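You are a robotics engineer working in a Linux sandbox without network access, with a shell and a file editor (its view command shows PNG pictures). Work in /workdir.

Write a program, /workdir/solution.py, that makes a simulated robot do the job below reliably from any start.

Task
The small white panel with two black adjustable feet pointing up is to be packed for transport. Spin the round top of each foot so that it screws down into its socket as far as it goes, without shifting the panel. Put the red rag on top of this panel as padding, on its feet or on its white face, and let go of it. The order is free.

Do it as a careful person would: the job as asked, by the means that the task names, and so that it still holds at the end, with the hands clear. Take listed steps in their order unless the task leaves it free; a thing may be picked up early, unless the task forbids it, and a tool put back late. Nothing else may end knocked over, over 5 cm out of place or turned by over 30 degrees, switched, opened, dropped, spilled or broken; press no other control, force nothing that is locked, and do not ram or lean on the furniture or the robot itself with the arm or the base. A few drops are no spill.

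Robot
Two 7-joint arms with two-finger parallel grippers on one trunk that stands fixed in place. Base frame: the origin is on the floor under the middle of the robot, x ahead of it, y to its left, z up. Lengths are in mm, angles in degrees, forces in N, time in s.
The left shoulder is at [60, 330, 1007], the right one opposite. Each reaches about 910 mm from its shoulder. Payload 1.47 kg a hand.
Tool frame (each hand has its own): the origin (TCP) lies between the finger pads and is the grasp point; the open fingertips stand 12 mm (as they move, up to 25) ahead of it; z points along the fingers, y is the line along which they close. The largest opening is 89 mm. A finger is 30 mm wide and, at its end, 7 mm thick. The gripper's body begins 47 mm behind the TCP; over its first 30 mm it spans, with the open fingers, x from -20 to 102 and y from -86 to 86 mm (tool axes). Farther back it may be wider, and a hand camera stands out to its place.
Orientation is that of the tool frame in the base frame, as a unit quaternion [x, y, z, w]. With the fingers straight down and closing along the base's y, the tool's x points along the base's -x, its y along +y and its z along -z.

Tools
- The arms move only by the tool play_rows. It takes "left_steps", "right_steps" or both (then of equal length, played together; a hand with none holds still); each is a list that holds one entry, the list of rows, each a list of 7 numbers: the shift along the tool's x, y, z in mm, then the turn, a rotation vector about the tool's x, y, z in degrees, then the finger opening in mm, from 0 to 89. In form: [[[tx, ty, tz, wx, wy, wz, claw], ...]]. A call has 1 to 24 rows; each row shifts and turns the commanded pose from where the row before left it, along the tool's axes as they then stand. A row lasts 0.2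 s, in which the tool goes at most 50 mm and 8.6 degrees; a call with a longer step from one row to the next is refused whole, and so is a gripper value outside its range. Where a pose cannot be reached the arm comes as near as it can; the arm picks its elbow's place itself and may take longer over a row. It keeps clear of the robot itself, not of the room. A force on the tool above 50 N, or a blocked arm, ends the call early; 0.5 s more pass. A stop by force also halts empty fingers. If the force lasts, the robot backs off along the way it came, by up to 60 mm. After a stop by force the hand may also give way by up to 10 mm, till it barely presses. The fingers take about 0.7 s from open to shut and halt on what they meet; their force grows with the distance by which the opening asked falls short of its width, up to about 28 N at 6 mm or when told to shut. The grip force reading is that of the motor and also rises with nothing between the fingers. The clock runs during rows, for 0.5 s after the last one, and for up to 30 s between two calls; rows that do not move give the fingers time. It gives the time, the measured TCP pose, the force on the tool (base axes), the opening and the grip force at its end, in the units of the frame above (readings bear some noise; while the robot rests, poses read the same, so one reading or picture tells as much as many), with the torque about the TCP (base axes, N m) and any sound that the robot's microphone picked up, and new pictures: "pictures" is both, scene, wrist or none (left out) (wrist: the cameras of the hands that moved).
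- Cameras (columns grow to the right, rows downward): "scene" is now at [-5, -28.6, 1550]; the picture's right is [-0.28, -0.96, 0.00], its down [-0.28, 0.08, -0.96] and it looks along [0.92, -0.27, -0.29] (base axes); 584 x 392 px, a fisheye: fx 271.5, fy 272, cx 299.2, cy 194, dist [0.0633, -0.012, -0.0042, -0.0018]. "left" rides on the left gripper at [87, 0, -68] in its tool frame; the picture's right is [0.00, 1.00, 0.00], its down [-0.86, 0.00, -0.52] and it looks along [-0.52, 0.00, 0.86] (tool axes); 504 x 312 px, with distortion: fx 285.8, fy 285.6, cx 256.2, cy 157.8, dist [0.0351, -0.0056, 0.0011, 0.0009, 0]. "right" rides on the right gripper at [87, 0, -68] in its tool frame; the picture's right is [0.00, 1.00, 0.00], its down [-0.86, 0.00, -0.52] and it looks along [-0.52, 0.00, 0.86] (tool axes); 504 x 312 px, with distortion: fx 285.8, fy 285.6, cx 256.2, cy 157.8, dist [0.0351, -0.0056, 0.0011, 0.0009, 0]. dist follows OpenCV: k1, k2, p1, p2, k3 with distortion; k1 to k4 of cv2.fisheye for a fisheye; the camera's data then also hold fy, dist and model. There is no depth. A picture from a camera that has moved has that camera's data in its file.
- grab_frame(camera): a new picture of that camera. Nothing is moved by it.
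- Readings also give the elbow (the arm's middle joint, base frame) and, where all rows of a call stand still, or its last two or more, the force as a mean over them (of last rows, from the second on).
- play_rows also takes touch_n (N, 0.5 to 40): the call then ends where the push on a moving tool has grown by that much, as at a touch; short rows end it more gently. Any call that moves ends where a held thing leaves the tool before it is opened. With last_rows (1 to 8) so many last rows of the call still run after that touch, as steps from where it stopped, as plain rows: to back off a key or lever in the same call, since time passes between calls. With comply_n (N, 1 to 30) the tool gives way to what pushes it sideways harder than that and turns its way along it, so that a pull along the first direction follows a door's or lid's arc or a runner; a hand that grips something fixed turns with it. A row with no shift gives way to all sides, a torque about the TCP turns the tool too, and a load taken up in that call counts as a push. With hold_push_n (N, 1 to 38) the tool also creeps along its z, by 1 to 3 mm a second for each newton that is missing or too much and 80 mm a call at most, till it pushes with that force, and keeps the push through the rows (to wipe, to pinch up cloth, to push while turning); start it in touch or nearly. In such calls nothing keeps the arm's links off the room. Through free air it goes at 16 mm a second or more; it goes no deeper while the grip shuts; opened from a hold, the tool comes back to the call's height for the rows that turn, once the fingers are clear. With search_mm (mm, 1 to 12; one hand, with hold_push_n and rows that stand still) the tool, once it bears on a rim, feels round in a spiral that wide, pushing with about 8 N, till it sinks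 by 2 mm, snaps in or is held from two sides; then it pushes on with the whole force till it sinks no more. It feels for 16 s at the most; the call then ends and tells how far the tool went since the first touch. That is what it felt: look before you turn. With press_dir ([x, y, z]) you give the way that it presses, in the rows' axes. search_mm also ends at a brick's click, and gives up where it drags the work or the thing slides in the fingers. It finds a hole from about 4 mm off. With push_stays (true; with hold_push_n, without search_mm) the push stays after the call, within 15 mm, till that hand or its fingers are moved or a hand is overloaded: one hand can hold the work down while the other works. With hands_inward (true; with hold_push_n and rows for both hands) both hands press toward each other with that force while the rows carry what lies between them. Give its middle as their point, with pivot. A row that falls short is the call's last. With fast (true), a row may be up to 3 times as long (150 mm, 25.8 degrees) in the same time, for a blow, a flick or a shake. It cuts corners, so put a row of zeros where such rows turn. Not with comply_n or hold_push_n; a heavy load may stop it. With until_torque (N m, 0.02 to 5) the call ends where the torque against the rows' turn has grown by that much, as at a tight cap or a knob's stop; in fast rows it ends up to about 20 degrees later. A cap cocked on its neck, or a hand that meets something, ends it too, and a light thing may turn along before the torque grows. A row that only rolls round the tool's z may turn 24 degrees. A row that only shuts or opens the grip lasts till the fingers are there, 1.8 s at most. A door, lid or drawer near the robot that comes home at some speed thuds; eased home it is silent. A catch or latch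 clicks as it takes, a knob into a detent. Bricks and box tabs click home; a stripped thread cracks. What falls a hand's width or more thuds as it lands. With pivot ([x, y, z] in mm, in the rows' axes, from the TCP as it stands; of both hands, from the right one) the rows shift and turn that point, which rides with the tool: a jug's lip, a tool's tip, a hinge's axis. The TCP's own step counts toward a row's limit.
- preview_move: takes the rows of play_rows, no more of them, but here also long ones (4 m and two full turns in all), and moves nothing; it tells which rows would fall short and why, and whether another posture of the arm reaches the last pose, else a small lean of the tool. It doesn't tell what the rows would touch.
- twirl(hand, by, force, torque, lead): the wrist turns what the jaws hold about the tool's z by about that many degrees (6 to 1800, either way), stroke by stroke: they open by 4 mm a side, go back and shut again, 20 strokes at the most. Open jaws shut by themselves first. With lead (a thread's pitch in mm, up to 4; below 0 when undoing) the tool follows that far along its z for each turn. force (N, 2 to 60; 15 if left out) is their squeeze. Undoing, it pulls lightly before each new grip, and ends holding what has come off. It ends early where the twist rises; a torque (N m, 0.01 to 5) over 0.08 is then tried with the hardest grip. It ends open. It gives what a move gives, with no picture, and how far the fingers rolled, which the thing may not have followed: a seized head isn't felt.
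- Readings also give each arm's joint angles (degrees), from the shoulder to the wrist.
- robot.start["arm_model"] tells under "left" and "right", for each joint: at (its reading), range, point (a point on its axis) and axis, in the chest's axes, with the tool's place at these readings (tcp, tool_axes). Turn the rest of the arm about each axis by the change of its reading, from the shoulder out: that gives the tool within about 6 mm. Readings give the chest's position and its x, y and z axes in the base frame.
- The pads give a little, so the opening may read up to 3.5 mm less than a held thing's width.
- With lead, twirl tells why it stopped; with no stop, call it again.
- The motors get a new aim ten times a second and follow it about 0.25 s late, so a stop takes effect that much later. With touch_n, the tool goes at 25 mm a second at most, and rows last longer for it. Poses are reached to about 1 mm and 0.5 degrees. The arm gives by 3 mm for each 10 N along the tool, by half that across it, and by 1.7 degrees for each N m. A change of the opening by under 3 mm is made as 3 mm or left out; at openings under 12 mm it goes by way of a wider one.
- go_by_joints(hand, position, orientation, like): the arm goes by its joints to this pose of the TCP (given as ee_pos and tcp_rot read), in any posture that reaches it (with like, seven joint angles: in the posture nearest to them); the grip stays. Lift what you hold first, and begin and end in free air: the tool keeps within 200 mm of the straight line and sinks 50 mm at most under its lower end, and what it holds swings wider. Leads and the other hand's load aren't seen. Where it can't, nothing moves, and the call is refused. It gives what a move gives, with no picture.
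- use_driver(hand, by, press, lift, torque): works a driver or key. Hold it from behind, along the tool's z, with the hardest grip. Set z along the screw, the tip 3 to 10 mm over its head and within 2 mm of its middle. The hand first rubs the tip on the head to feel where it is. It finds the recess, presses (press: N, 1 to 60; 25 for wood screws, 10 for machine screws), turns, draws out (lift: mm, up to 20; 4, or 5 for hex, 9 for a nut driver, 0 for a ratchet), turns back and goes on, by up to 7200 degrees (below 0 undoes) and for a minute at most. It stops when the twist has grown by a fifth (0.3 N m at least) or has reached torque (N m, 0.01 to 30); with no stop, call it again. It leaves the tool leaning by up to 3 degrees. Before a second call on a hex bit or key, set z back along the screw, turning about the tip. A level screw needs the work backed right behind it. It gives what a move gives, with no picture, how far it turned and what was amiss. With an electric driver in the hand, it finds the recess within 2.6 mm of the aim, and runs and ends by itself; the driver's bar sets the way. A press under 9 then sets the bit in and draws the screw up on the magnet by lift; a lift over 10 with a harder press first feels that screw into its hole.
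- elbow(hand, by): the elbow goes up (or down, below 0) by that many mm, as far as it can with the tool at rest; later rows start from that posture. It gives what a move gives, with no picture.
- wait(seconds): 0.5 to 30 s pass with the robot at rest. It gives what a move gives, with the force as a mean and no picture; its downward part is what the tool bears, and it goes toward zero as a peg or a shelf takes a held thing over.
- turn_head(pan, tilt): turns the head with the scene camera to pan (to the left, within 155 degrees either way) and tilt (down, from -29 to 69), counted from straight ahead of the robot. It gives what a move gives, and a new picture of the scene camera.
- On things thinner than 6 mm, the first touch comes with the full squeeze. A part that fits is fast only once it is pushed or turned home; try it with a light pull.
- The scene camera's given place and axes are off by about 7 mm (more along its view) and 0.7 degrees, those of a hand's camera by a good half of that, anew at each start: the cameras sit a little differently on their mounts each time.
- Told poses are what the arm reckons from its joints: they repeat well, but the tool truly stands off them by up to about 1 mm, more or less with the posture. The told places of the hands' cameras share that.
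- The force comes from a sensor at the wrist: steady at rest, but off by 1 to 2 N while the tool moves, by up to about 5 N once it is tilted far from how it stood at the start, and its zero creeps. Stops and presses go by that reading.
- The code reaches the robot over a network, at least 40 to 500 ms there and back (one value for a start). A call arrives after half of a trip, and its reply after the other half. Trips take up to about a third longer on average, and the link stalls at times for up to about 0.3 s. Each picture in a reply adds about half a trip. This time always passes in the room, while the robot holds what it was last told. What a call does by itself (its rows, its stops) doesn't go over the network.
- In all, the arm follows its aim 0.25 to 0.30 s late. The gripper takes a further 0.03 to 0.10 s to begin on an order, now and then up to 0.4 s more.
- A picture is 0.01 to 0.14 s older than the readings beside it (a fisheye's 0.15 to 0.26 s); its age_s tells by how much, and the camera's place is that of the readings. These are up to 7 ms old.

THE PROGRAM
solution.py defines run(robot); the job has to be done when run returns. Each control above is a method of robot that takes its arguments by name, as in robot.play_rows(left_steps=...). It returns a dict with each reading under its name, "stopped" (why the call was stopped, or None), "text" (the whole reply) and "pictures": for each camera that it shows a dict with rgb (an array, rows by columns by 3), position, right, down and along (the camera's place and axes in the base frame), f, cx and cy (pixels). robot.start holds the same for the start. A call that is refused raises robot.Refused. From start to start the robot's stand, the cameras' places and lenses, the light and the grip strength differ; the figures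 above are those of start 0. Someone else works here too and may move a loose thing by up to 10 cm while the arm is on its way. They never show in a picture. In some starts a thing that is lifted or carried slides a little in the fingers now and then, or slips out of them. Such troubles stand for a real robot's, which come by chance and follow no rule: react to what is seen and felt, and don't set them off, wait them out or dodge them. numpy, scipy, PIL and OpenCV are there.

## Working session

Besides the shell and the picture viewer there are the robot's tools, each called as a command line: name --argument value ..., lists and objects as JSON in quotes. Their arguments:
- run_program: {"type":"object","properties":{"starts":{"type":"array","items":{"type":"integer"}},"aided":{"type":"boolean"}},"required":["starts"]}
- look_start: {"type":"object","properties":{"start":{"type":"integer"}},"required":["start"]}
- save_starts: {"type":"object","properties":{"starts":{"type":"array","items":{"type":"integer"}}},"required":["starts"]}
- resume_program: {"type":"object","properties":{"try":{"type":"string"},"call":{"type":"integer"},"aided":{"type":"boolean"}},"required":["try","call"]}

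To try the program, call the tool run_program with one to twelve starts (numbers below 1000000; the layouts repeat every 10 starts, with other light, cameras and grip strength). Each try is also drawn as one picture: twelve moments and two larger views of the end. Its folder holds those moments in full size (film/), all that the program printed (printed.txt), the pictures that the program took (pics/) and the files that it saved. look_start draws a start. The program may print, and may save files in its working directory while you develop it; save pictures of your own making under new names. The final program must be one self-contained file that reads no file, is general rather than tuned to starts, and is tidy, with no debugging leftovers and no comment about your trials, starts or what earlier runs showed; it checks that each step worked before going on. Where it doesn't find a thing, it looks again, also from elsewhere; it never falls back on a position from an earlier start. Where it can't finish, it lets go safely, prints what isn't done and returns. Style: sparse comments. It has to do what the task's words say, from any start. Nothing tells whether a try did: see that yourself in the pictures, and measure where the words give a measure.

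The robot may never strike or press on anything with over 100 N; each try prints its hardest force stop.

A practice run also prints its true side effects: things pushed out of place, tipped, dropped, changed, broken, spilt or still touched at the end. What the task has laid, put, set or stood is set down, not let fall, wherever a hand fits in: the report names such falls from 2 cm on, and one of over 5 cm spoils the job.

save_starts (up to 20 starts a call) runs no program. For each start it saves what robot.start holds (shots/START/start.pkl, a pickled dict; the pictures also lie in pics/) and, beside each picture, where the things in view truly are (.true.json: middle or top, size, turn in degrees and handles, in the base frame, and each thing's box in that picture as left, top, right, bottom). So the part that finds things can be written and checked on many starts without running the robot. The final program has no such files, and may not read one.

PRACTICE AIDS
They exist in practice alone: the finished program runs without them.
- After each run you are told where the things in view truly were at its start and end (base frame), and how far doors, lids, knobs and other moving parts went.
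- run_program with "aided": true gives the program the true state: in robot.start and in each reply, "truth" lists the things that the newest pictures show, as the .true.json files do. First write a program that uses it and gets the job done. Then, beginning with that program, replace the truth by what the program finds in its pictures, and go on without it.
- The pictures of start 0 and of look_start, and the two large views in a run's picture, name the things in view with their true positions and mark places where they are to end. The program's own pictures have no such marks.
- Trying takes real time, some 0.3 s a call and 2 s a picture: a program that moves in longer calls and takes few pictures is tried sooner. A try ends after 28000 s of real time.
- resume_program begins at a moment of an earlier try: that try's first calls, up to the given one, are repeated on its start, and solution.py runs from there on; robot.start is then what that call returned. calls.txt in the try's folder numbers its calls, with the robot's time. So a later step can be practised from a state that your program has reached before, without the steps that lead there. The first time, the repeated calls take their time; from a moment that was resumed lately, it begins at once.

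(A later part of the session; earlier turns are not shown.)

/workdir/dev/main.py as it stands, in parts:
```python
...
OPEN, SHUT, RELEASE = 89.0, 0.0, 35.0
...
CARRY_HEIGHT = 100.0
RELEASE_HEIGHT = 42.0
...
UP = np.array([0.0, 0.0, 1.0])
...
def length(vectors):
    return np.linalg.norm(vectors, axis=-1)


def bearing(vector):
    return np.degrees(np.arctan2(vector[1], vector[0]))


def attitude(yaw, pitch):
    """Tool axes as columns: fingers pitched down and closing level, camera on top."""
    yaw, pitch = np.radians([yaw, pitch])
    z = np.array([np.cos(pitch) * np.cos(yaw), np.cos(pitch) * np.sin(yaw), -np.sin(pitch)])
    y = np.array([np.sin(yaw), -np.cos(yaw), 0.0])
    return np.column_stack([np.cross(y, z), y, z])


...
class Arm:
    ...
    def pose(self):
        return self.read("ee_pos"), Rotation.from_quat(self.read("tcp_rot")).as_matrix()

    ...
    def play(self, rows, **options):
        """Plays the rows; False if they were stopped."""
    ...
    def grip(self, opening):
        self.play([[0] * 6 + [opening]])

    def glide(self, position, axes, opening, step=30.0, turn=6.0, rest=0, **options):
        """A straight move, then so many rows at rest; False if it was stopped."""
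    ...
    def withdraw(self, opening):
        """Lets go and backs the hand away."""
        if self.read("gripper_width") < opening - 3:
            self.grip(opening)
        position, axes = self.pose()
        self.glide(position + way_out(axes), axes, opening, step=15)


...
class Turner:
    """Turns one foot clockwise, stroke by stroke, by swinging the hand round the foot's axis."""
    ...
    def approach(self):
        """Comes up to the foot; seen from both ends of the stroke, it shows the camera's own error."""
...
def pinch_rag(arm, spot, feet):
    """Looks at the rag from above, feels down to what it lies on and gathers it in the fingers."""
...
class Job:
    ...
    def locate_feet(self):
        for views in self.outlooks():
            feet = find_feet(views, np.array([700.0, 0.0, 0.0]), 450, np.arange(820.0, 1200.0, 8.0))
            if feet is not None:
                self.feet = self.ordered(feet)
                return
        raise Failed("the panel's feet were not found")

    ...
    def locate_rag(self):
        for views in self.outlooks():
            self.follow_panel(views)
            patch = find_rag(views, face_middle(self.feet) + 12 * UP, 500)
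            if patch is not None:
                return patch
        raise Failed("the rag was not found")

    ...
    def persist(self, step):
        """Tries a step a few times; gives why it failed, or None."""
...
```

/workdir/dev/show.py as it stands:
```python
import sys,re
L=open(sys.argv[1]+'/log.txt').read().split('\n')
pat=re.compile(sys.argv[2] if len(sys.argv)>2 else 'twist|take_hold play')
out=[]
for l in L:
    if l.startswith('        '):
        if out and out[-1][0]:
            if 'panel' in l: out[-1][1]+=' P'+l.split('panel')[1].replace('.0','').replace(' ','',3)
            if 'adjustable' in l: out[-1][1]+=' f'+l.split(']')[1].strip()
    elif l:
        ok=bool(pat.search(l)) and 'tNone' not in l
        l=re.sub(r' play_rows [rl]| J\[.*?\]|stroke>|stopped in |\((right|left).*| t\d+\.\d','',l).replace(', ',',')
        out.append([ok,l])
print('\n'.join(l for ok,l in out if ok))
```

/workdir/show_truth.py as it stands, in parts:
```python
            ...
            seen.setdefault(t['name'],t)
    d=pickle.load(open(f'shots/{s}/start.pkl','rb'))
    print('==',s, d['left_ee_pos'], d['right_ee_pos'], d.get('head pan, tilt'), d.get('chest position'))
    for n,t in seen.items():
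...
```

run_program --starts '[23,24]' --aided true

```text
start 23: the program ran to its end; ended at 458 s after 167 calls; force stops 0; side effects: none; picture: runs/010_start23/film.png
truly, at the start (base frame, mm): left adjustable foot middle [645.0, -140.0, 1040.0], turned to 180.0 degrees (shut 0.0, open 720.0); right adjustable foot middle [815.0, -140.0, 1043.0], turned to 270.0 degrees (shut 0.0, open 720.0); red rag middle [754.0, 101.0, 943.0], its own corners [[759.0, 126.0, 926.0], [791.0, 62.0, 928.0], [832.0, 41.0, 926.0], [661.0, 124.0, 927.0]], 30% lying open; upturned base panel middle [730.0, -140.0, 963.0], turned 0.0 degrees; left leg thread middle [645.0, -140.0, 1003.0], slid to 5.0 (shut 0.0, open 20.0)
truly, at the end (base frame, mm): left adjustable foot middle [646.0, -140.0, 1036.0], turned to -0.0 degrees (shut 0.0, open 720.0); right adjustable foot middle [816.0, -140.0, 1036.0], turned to 0.0 degrees (shut 0.0, open 720.0); red rag middle [737.0, -118.0, 962.0], its own corners [[789.0, -89.0, 944.0], [736.0, -175.0, 949.0], [754.0, -193.0, 944.0], [715.0, -18.0, 927.0]], 26% lying open; upturned base panel middle [731.0, -140.0, 963.0], turned 0.0 degrees; left leg thread middle [646.0, -140.0, 998.0], slid to -0.0 (shut 0.0, open 20.0); black bubble wrap middle [672.0, 206.0, 867.0], its own corners [[375.0, 507.0, 725.0], [450.0, -248.0, 882.0], [1005.0, -180.0, 888.0], [874.0, 513.0, 700.0]], 84% lying open; right leg thread middle [816.0, -140.0, 998.0], slid to -0.0 (shut 0.0, open 20.0)
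truly, parts that move: left adjustable foot turns from 0 (shut) to 720 (open) degrees: 180 at the start, 0 to 180 on the way, -0 at the end; right adjustable foot turns from 0 (shut) to 720 (open) degrees: 270 at the start, 0 to 270 on the way, 0 at the end; left leg thread slides from 0 (shut) to 20 (open) mm: 5 at the start, -0 to 5 on the way, -0 at the end; right leg thread slides from 0 (shut) to 20 (open) mm: 7.5 at the start, 0 to 7.5 on the way, -0 at the end; end sliding window slides from 0 (shut) to 780 (open) mm: 0 at the start, 0 to 0 on the way, 0 at the end
A foot is down at its stop after 184 degrees.
A foot is down at its stop after 266 degrees.
The rag lies on the panel.

start 24: the program ran to its end; ended at 436 s after 178 calls; force stops 0; side effects: none; picture: runs/010_start24/film.png
truly, at the start (base frame, mm): left adjustable foot middle [695.0, -90.0, 1040.0], turned to 180.0 degrees (shut 0.0, open 720.0); right adjustable foot middle [865.0, -90.0, 1043.0], turned to 270.0 degrees (shut 0.0, open 720.0); red rag middle [804.0, 151.0, 943.0], its own corners [[809.0, 176.0, 926.0], [841.0, 112.0, 928.0], [882.0, 91.0, 926.0], [711.0, 174.0, 927.0]], 30% lying open; upturned base panel middle [780.0, -90.0, 963.0], turned 0.0 degrees; left leg thread middle [695.0, -90.0, 1003.0], slid to 5.0 (shut 0.0, open 20.0)
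truly, at the end (base frame, mm): left adjustable foot middle [695.0, -90.0, 1036.0], turned to -0.0 degrees (shut 0.0, open 720.0); right adjustable foot middle [865.0, -90.0, 1036.0], turned to 0.0 degrees (shut 0.0, open 720.0); red rag middle [801.0, -63.0, 961.0], its own corners [[853.0, 19.0, 944.0], [819.0, -132.0, 954.0], [815.0, -153.0, 944.0], [760.0, 31.0, 928.0]], 32% lying open; upturned base panel middle [780.0, -90.0, 963.0], turned 0.0 degrees; left leg thread middle [695.0, -90.0, 998.0], slid to -0.0 (shut 0.0, open 20.0)
truly, parts that move: left adjustable foot turns from 0 (shut) to 720 (open) degrees: 180 at the start, -0 to 180 on the way, -0 at the end; right adjustable foot turns from 0 (shut) to 720 (open) degrees: 270 at the start, 0 to 270 on the way, 0 at the end; left leg thread slides from 0 (shut) to 20 (open) mm: 5 at the start, 0 to 5 on the way, -0 at the end; right leg thread slides from 0 (shut) to 20 (open) mm: 7.5 at the start, 0 to 7.5 on the way, 0 at the end; end sliding window slides from 0 (shut) to 780 (open) mm: 0 at the start, 0 to 0 on the way, 0 at the end
A foot is down at its stop after 178 degrees.
A foot is down at its stop after 270 degrees.
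The rag lies on the panel.
```

```bash
cd /workdir; cp dev/main.py dev/main_v2.py; python3 dev/show.py runs/010_start23 'twist|take_hold play' | cut -c1-140; echo; python3 dev/show.py runs/010_start24 'STOP' | cut -c1-140
```

```text
16 take_hold [645.0,-140.4,1045.8] y48.0 p49.9 F[-0.4,0.0,0.4] T[0.01,-0.07,-0.01] w53.2 f179.8 f270.0 P[730,-140,963]  0
17 take_hold [645.0,-140.4,1045.7] y47.9 p49.8 F[-0.6,0.1,2.7] T[0.0,-0.01,-0.01] w53.2 f179.8 f270.0 P[730,-140,963]  0
18 take_hold [645.0,-140.5,1045.6] y47.9 p49.8 F[-0.9,0.1,3.9] T[-0.01,0.03,-0.05] w53.2 f179.8 f270.0 P[730,-140,963]  0
19 twist [645.0,-140.4,1045.3] y36.2 p49.9 F[-0.9,0.4,3.2] T[-0.01,-0.01,0.0] w53.2 f167.9 f270.0 P[730,-140,963]  0
20 twist [645.0,-140.3,1044.8] y24.2 p49.6 F[-1.9,0.1,5.1] T[-0.1,-0.16,-0.06] w53.2 f155.9 f270.0 P[730,-140,963]  0
21 twist [645.0,-140.3,1044.5] y12.0 p49.8 F[-1.4,-0.4,5.1] T[-0.1,-0.1,-0.04] w53.2 f143.8 f270.0 P[730,-140,963]  0
22 twist [645.1,-139.9,1044.3] y-0.3 p49.7 F[-1.8,-0.6,5.7] T[-0.13,-0.13,-0.09] w53.2 f131.7 f270.0 P[730,-140,963]  0
23 twist [644.9,-139.9,1043.9] y-12.1 p49.8 F[1.2,0.2,5.7] T[-0.08,-0.08,-0.07] w53.2 f119.9 f270.0 P[730,-140,963]  0
29 take_hold [645.3,-140.5,1044.1] y47.7 p49.8 F[-3.1,-0.7,0.1] T[0.02,-0.1,-0.01] w53.6 f119.6 f270.0 P[730,-140,963]  0
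30 take_hold [645.1,-140.5,1043.9] y47.7 p49.8 F[-0.6,-0.1,1.7] T[0.03,-0.09,0.01] w53.6 f119.6 f270.0 P[730,-140,963]  0
31 take_hold [645.1,-140.6,1043.8] y47.8 p49.7 F[-0.3,0.1,4.6] T[0.02,0.02,0.01] w53.6 f119.6 f270.0 P[730,-140,963]  0
32 twist [645.1,-140.5,1043.6] y35.8 p49.7 F[-0.4,-0.1,3.1] T[0.05,-0.06,0.02] w53.6 f107.7 f270.0 P[730,-140,963]  0
33 twist [644.9,-140.5,1043.3] y23.8 p49.8 F[-0.9,0.2,5.1] T[-0.01,0.06,0.01] w53.6 f95.7 f270.0 P[730,-140,963]  0
34 twist [644.9,-140.4,1043.0] y11.9 p49.8 F[-1.3,0.0,5.2] T[-0.03,-0.15,-0.01] w53.6 f83.7 f270.0 P[730,-140,963]  0
35 twist [644.7,-140.3,1042.5] y-0.4 p49.8 F[-1.7,-0.4,5.3] T[-0.01,-0.18,-0.01] w53.6 f71.6 f270.0 P[730,-140,963]  0
36 twist [644.7,-140.2,1042.2] y-12.1 p49.6 F[-0.3,0.7,5.1] T[0.22,0.07,-0.04] w53.6 f59.8 f270.0 P[730,-140,963]  0
42 take_hold [645.3,-140.5,1042.7] y47.8 p50.2 F[-0.3,-0.5,-0.5] T[0.08,-0.11,0.01] w53.2 f59.8 f270.0 P[730,-140,963]  0
43 take_hold [645.2,-140.6,1042.6] y47.6 p50.2 F[-0.2,0.0,1.6] T[0.04,-0.1,0.0] w53.2 f59.7 f270.0 P[730,-140,963]  0
44 take_hold [645.3,-140.6,1042.5] y47.8 p50.1 F[-3.1,-0.6,4.7] T[0.02,-0.04,-0.02] w53.2 f59.7 f270.0 P[731,-140,963]  0
45 twist [645.1,-140.7,1041.8] y35.9 p50.1 F[-0.1,1.3,5.8] T[-0.06,0.15,0.0] w53.2 f48.0 f269.9 P[730,-140,963]  0
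46 twist [645.1,-140.6,1041.6] y24.0 p50.1 F[-0.2,1.4,4.7] T[-0.03,0.09,0.0] w53.2 f36.1 f269.9 P[730,-140,963]  0
47 twist [645.1,-140.5,1041.3] y11.8 p49.9 F[0.2,1.5,4.5] T[-0.09,0.09,-0.06] w53.2 f23.9 f269.9 P[730,-140,963]  0
48 twist [645.1,-140.5,1041.1] y-0.1 p49.8 F[1.1,1.4,5.0] T[-0.05,0.17,-0.08] w53.2 f12.1 f269.9 P[730,-140,963]  0
49 twist [645.1,-140.3,1040.7] y-12.3 p49.6 F[0.5,1.1,4.5] T[-0.05,0.12,-0.08] w53.2 f0.0 f269.9 P[730,-141,963]  0
57 take_hold [645.5,-140.1,1040.2] y47.0 p50.0 F[0.0,-0.2,-0.3] T[0.03,-0.03,0.0] w53.2 f0.1 f269.9 P[730,-140,963]  0
58 take_hold [645.5,-140.2,1040.1] y47.0 p50.0 F[-0.1,0.2,1.8] T[0.03,-0.04,-0.03] w53.2 f0.2 f269.9 P[730,-140,963]  0
59 take_hold [645.5,-140.2,1040.0] y47.1 p49.9 F[-0.1,0.2,3.5] T[0.01,-0.01,-0.01] w53.2 f0.3 f269.9 P[730,-140,963]  0
60 twist [645.5,-140.2,1040.2] y46.7 p50.1 F[1.4,0.6,1.2] T[0.01,0.01,0.02] w53.2 STOP row 3  f0.0 f269.9 P[730,-140,963]  0
61 twist [645.5,-140.1,1040.2] y46.6 p50.0 F[1.0,0.2,1.1] T[0.02,-0.05,0.01] w53.2 STOP row 3  f0.0 f269.9 P[730,-140,963]  0
62 twist [645.5,-140.1,1040.2] y46.6 p50.0 F[0.8,0.0,-0.2] T[0.04,-0.06,0.02] w53.2 STOP row 3  f0.0 f269.9 P[730,-140,963]  0
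77 take_hold [815.4,-140.3,1047.6] y44.4 p49.9 F[-1.7,-0.6,-0.4] T[0.05,-0.1,0.0] w53.2 f0.0 f269.9 P[731,-140,963]  0
78 take_hold [815.3,-140.4,1047.6] y44.4 p49.9 F[0.0,0.0,1.5] T[0.01,-0.05,0.0] w53.2 f0.0 f269.9 P[730,-140,963]  0
79 take_hold [815.2,-140.4,1047.5] y44.4 p49.9 F[0.6,0.0,3.8] T[0.02,0.01,0.0] w53.2 f0.0 f269.9 P[730,-140,963]  0
80 twist [815.3,-140.4,1047.2] y32.3 p49.8 F[-2.6,-0.2,4.5] T[-0.04,0.1,-0.01] w53.2 f-0.0 f257.8 P[731,-140,963]  0
81 twist [815.3,-140.2,1046.9] y20.3 p49.7 F[0.9,0.6,5.3] T[-0.06,0.17,-0.02] w53.2 f-0.0 f245.8 P[730,-140,963]  0
82 twist [815.3,-140.1,1046.6] y8.5 p49.8 F[0.2,0.2,3.9] T[0.24,-0.1,0.01] w53.2 f-0.0 f233.9 P[731,-140,963]  0
83 twist [815.5,-140.1,1046.5] y-3.9 p49.7 F[-4.0,0.2,5.4] T[0.19,-0.14,-0.04] w53.2 f-0.0 f221.6 P[731,-140,963]  0
84 twist [815.4,-140.0,1046.1] y-16.3 p49.8 F[-1.0,-0.4,5.9] T[0.23,-0.05,-0.06] w53.2 f-0.0 f209.1 P[731,-140,963]  0
90 take_hold [815.7,-140.6,1045.9] y44.2 p49.9 F[0.4,-0.1,-0.4] T[0.04,-0.04,0.01] w53.6 f-0.0 f209.0 P[731,-140,963]  0
91 take_hold [815.7,-140.6,1045.9] y44.2 p49.9 F[1.0,0.0,1.7] T[0.05,-0.02,0.03] w53.6 f-0.0 f209.0 P[731,-140,963]  0
92 take_hold [815.6,-140.6,1045.8] y44.2 p49.9 F[1.3,0.0,4.1] T[0.05,0.08,0.04] w53.6 f-0.0 f209.0 P[731,-141,963]  0
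93 twist [815.7,-140.5,1045.5] y32.0 p49.8 F[-3.0,-1.6,4.7] T[0.04,0.07,0.03] w53.6 f-0.0 f196.9 P[731,-140,963]  0
94 twist [815.3,-140.6,1044.9] y20.2 p49.7 F[1.1,-0.1,5.2] T[0.01,0.18,0.0] w53.6 f-0.0 f185.0 P[731,-140,963]  0
95 twist [815.2,-140.4,1044.6] y8.2 p49.6 F[0.8,-0.1,4.6] T[0.25,0.15,0.0] w53.6 f-0.0 f173.3 P[731,-140,963]  0
96 twist [815.3,-140.2,1044.4] y-4.2 p49.7 F[0.9,-0.1,5.1] T[0.26,0.14,-0.05] w53.6 f-0.0 f160.7 P[731,-140,963]  0
97 twist [815.3,-140.2,1044.0] y-16.2 p49.7 F[1.0,0.7,4.9] T[-0.03,0.1,-0.07] w53.6 f-0.0 f148.9 P[731,-140,963]  0
103 take_hold [815.9,-140.1,1045.3] y44.0 p50.1 F[-0.2,0.0,-0.4] T[0.0,-0.08,-0.02] w53.6 f-0.0 f148.9 P[731,-140,963]  0
104 take_hold [815.8,-140.1,1045.3] y44.0 p50.1 F[0.5,0.3,2.1] T[0.0,-0.02,-0.03] w53.6 f-0.0 f148.9 P[731,-140,963]  0
105 take_hold [815.8,-140.2,1045.3] y43.9 p50.1 F[0.7,0.1,3.0] T[0.02,0.02,-0.01] w53.6 f-0.0 f148.9 P[731,-140,963]  0
106 twist [816.0,-140.0,1045.0] y32.1 p50.1 F[-3.7,-1.7,3.9] T[0.25,0.07,-0.02] w53.6 f-0.0 f137.0 P[731,-140,963]  0
107 twist [815.6,-140.3,1044.4] y19.9 p50.0 F[0.5,-0.2,4.9] T[0.24,0.15,-0.02] w53.6 f-0.0 f124.9 P[731,-140,963]  0
108 twist [815.6,-140.2,1044.1] y7.8 p49.9 F[0.4,-0.2,5.0] T[0.26,0.17,-0.02] w53.6 f-0.0 f112.7 P[731,-140,963]  0
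109 twist [815.9,-140.2,1043.9] y-3.9 p49.8 F[0.7,0.0,3.9] T[0.24,0.12,-0.03] w53.6 f-0.0 f100.9 P[731,-140,963]  0
110 twist [815.9,-140.1,1043.5] y-16.0 p49.6 F[0.9,-0.1,4.5] T[0.24,0.12,-0.05] w53.6 f-0.0 f88.6 P[731,-140,963]  0
116 take_hold [816.2,-140.1,1043.5] y43.8 p49.9 F[-0.1,0.1,-0.2] T[0.0,-0.06,-0.03] w53.2 f-0.0 f88.6 P[731,-140,963]  0
117 take_hold [816.1,-140.1,1043.4] y43.6 p49.9 F[0.5,0.3,1.8] T[0.01,-0.04,-0.03] w53.2 f-0.0 f88.6 P[731,-140,963]  0
118 take_hold [816.1,-140.1,1043.4] y43.7 p49.7 F[1.0,0.4,3.9] T[0.0,0.05,-0.01] w53.2 f-0.0 f88.5 P[731,-140,963]  0
119 twist [816.3,-140.1,1043.1] y31.7 p49.8 F[-3.1,-1.4,4.7] T[-0.04,0.02,-0.05] w53.2 f-0.0 f76.5 P[731,-140,963]  0
120 twist [815.9,-140.2,1042.8] y19.8 p49.6 F[0.6,0.0,5.6] T[-0.07,0.13,-0.03] w53.2 f-0.0 f64.7 P[731,-140,963]  0
121 twist [815.9,-140.2,1042.4] y8.0 p49.7 F[0.7,0.8,5.0] T[-0.08,0.11,-0.07] w53.2 f-0.0 f52.8 P[731,-140,963]  0
122 twist [815.8,-140.3,1041.9] y-4.2 p49.6 F[1.3,0.6,4.9] T[-0.05,0.15,-0.06] w53.2 f-0.0 f40.9 P[731,-140,963]  0
123 twist [815.7,-140.3,1041.5] y-16.3 p49.6 F[1.2,1.0,5.5] T[-0.04,0.12,-0.08] w53.2 f-0.0 f28.6 P[731,-140,963]  0
130 take_hold [815.7,-140.4,1040.9] y43.9 p49.7 F[-0.4,0.0,-0.5] T[0.02,-0.11,-0.04] w53.6 f-0.0 f28.6 P[731,-140,963]  0
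131 take_hold [815.7,-140.4,1040.9] y43.9 p49.7 F[0.2,0.2,1.3] T[0.02,-0.11,-0.04] w53.6 f-0.0 f28.6 P[731,-140,963]  0
132 take_hold [815.7,-140.4,1040.8] y43.9 p49.7 F[0.7,0.4,3.9] T[-0.01,0.0,-0.04] w53.6 f-0.0 f28.6 P[731,-140,963]  0
133 twist [815.8,-140.3,1040.5] y32.1 p49.7 F[-3.0,-0.8,4.7] T[-0.02,-0.01,-0.05] w53.6 f-0.0 f16.7 P[731,-140,963]  0
134 twist [815.5,-140.2,1040.1] y20.3 p49.5 F[1.1,1.0,5.7] T[-0.05,0.12,-0.04] w53.6 f-0.0 f4.9 P[731,-140,963]  0
135 twist [815.5,-140.1,1040.1] y15.2 p49.5 F[0.8,1.3,1.2] T[-0.04,-0.07,-0.04] w53.6 STOP row 9  f-0.0 f0.0 P[731,-140,963]  0
136 twist [815.6,-140.0,1040.1] y15.2 p49.5 F[1.0,1.0,0.9] T[-0.06,-0.05,-0.07] w53.6 STOP row 3  f-0.0 f0.0 P[731,-140,963]  0
137 twist [815.6,-140.0,1040.1] y15.2 p49.5 F[0.5,0.4,-0.1] T[-0.01,-0.09,-0.04] w53.6 STOP row 3  f-0.0 f-0.0 P[731,-140,963]  0

62 twist [694.7,-90.4,1042.5] y50.4 p50.2 F[0.9,0.7,1.8] T[-0.07,0.06,0.02] w53.6 STOP row 3  f-0.0 f269.9 P[780,-90,963]  0
63 twist [694.7,-90.4,1042.5] y50.4 p50.2 F[0.4,0.2,0.8] T[-0.04,0.02,0.0] w53.6 STOP row 3  f-0.0 f269.9 P[780,-90,963]  0
64 twist [694.7,-90.4,1042.5] y50.4 p50.2 F[0.4,-0.2,0.3] T[0.0,0.04,0.03] w53.6 STOP row 4  f-0.0 f269.9 P[780,-90,963]  0
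146 twist [865.1,-90.3,1041.5] y22.5 p37.5 F[-0.3,0.7,1.0] T[-0.06,0.01,-0.05] w53.1 STOP row 11  f-0.0 f0.0 P[780,-90,963]  0
147 twist [865.2,-90.4,1041.4] y22.5 p37.5 F[1.1,0.9,1.2] T[-0.08,0.11,-0.05] w53.6 STOP row 4  f-0.0 f0.1 P[780,-90,963]  0
148 twist [865.3,-90.5,1041.4] y22.4 p37.5 F[0.3,0.0,0.4] T[-0.11,0.06,0.02] w53.1 STOP row 4  f-0.0 f0.1 P[780,-90,963]  0
164 move_rag>pinch_rag [797.2,139.0,948.6] y-14.1 p57.7 F[0.3,-0.2,1.5] T[0.11,0.05,0.03] w88.8 STOP row 13  f-0.0 f0.1 P[780,-90,963]  0
```

```bash
cd /workdir; python3 - <<'EOF'
import pickle
keys={}
for s in range(20):
    st=pickle.load(open(f'shots/{s}/start.pkl','rb'))
    keys[s]=[round(float(v)) for v in st['left_ee_pos']]+[round(float(v)) for v in st['right_ee_pos']]
print(len({tuple(v) for v in keys.values()}))
open('dev/keys.py','w').write('KEYS = '+repr(keys)+'\n')
EOF
cat > dev/stage.py <<'EOF'

SCEN = {1: ("shift", (95, 20)), 4: ("shift", (0, 100)), 0: ("shift", (-95, 0)), 7: ("shift", (20, -75)),
        2: ("off", (0, -55)), 3: ("off", (0, 55)), 5: ("off", (55, 0)), 6: ("off", (-55, 0)),
        8: ("slip", 0.0), 9: ("slip", 0.45), 10: ("slip", 0.7), 11: ("slip", 1.0)}
def _run(robot):
    global carry_rag, find_rag
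    key = np.r_[robot.start["left_ee_pos"], robot.start["right_ee_pos"]]
    s = min(KEYS, key=lambda k: length(np.array(KEYS[k]) - key))
    kind, arg = SCEN[s]
    print(kind, arg)
    job = Job(robot)
    job.locate_feet()
    for i in range(2):
        t = Turner(job.arms[0], job.feet[i]); t.approach(); job.feet[i] = t.top - 6 * UP; job.arms[0].withdraw(OPEN)
    arm = job.arms[1]
    if kind == "shift":
        patch = job.locate_rag()
        pinch_rag(arm, patch.mean(axis=0) - 12 * UP, job.feet)
        p, a = arm.pose()
        a2 = attitude(bearing(a[:, 2]), 45)
        arm.glide(p + 90 * UP, a2, SHUT, step=15)
        arm.glide(p + 90 * UP + np.array([*arg, 0]) * 1.15, a2, SHUT, step=15)
        arm.glide(p + 25 * UP + np.array([*arg, 0]) * 1.15, a2, SHUT, step=10)
        arm.withdraw(50)
        real = job.locate_rag
        def stale():
            job.locate_rag = real
            real()
            return patch
        job.locate_rag = stale
    elif kind == "off":
        real_find = find_rag
        count = [0]
        def fake(views, centre, half):
            global find_rag
            patch = real_find(views, centre, half)
            if half == 150: find_rag = real_find
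            return patch + np.array([*arg, 0]) if half in (220, 150) and patch is not None else patch
        find_rag = fake
    else:
        real_carry = carry_rag
        def slip(arm, point, axes, feet):
            global carry_rag
            carry_rag = real_carry
            p, a = arm.pose()
            goal = point + (CARRY_HEIGHT - RELEASE_HEIGHT) * UP
            spin = Rotation.from_matrix(axes @ a.T).as_rotvec()
            arm.glide(p + (goal - p) * arg, Rotation.from_rotvec(spin * arg).as_matrix() @ a, SHUT, step=18, turn=4)
            arm.grip(35); arm.play([[0] * 6 + [35]] * 3); arm.grip(SHUT)
            real_carry(arm, point, axes, feet)
        carry_rag = slip
    print("result", job.persist(job.lay_rag))
EOF
cat dev/main.py dev/wrap.py dev/keys.py dev/stage.py > solution.py; python3 -c "import solution"
```

```text
20
```

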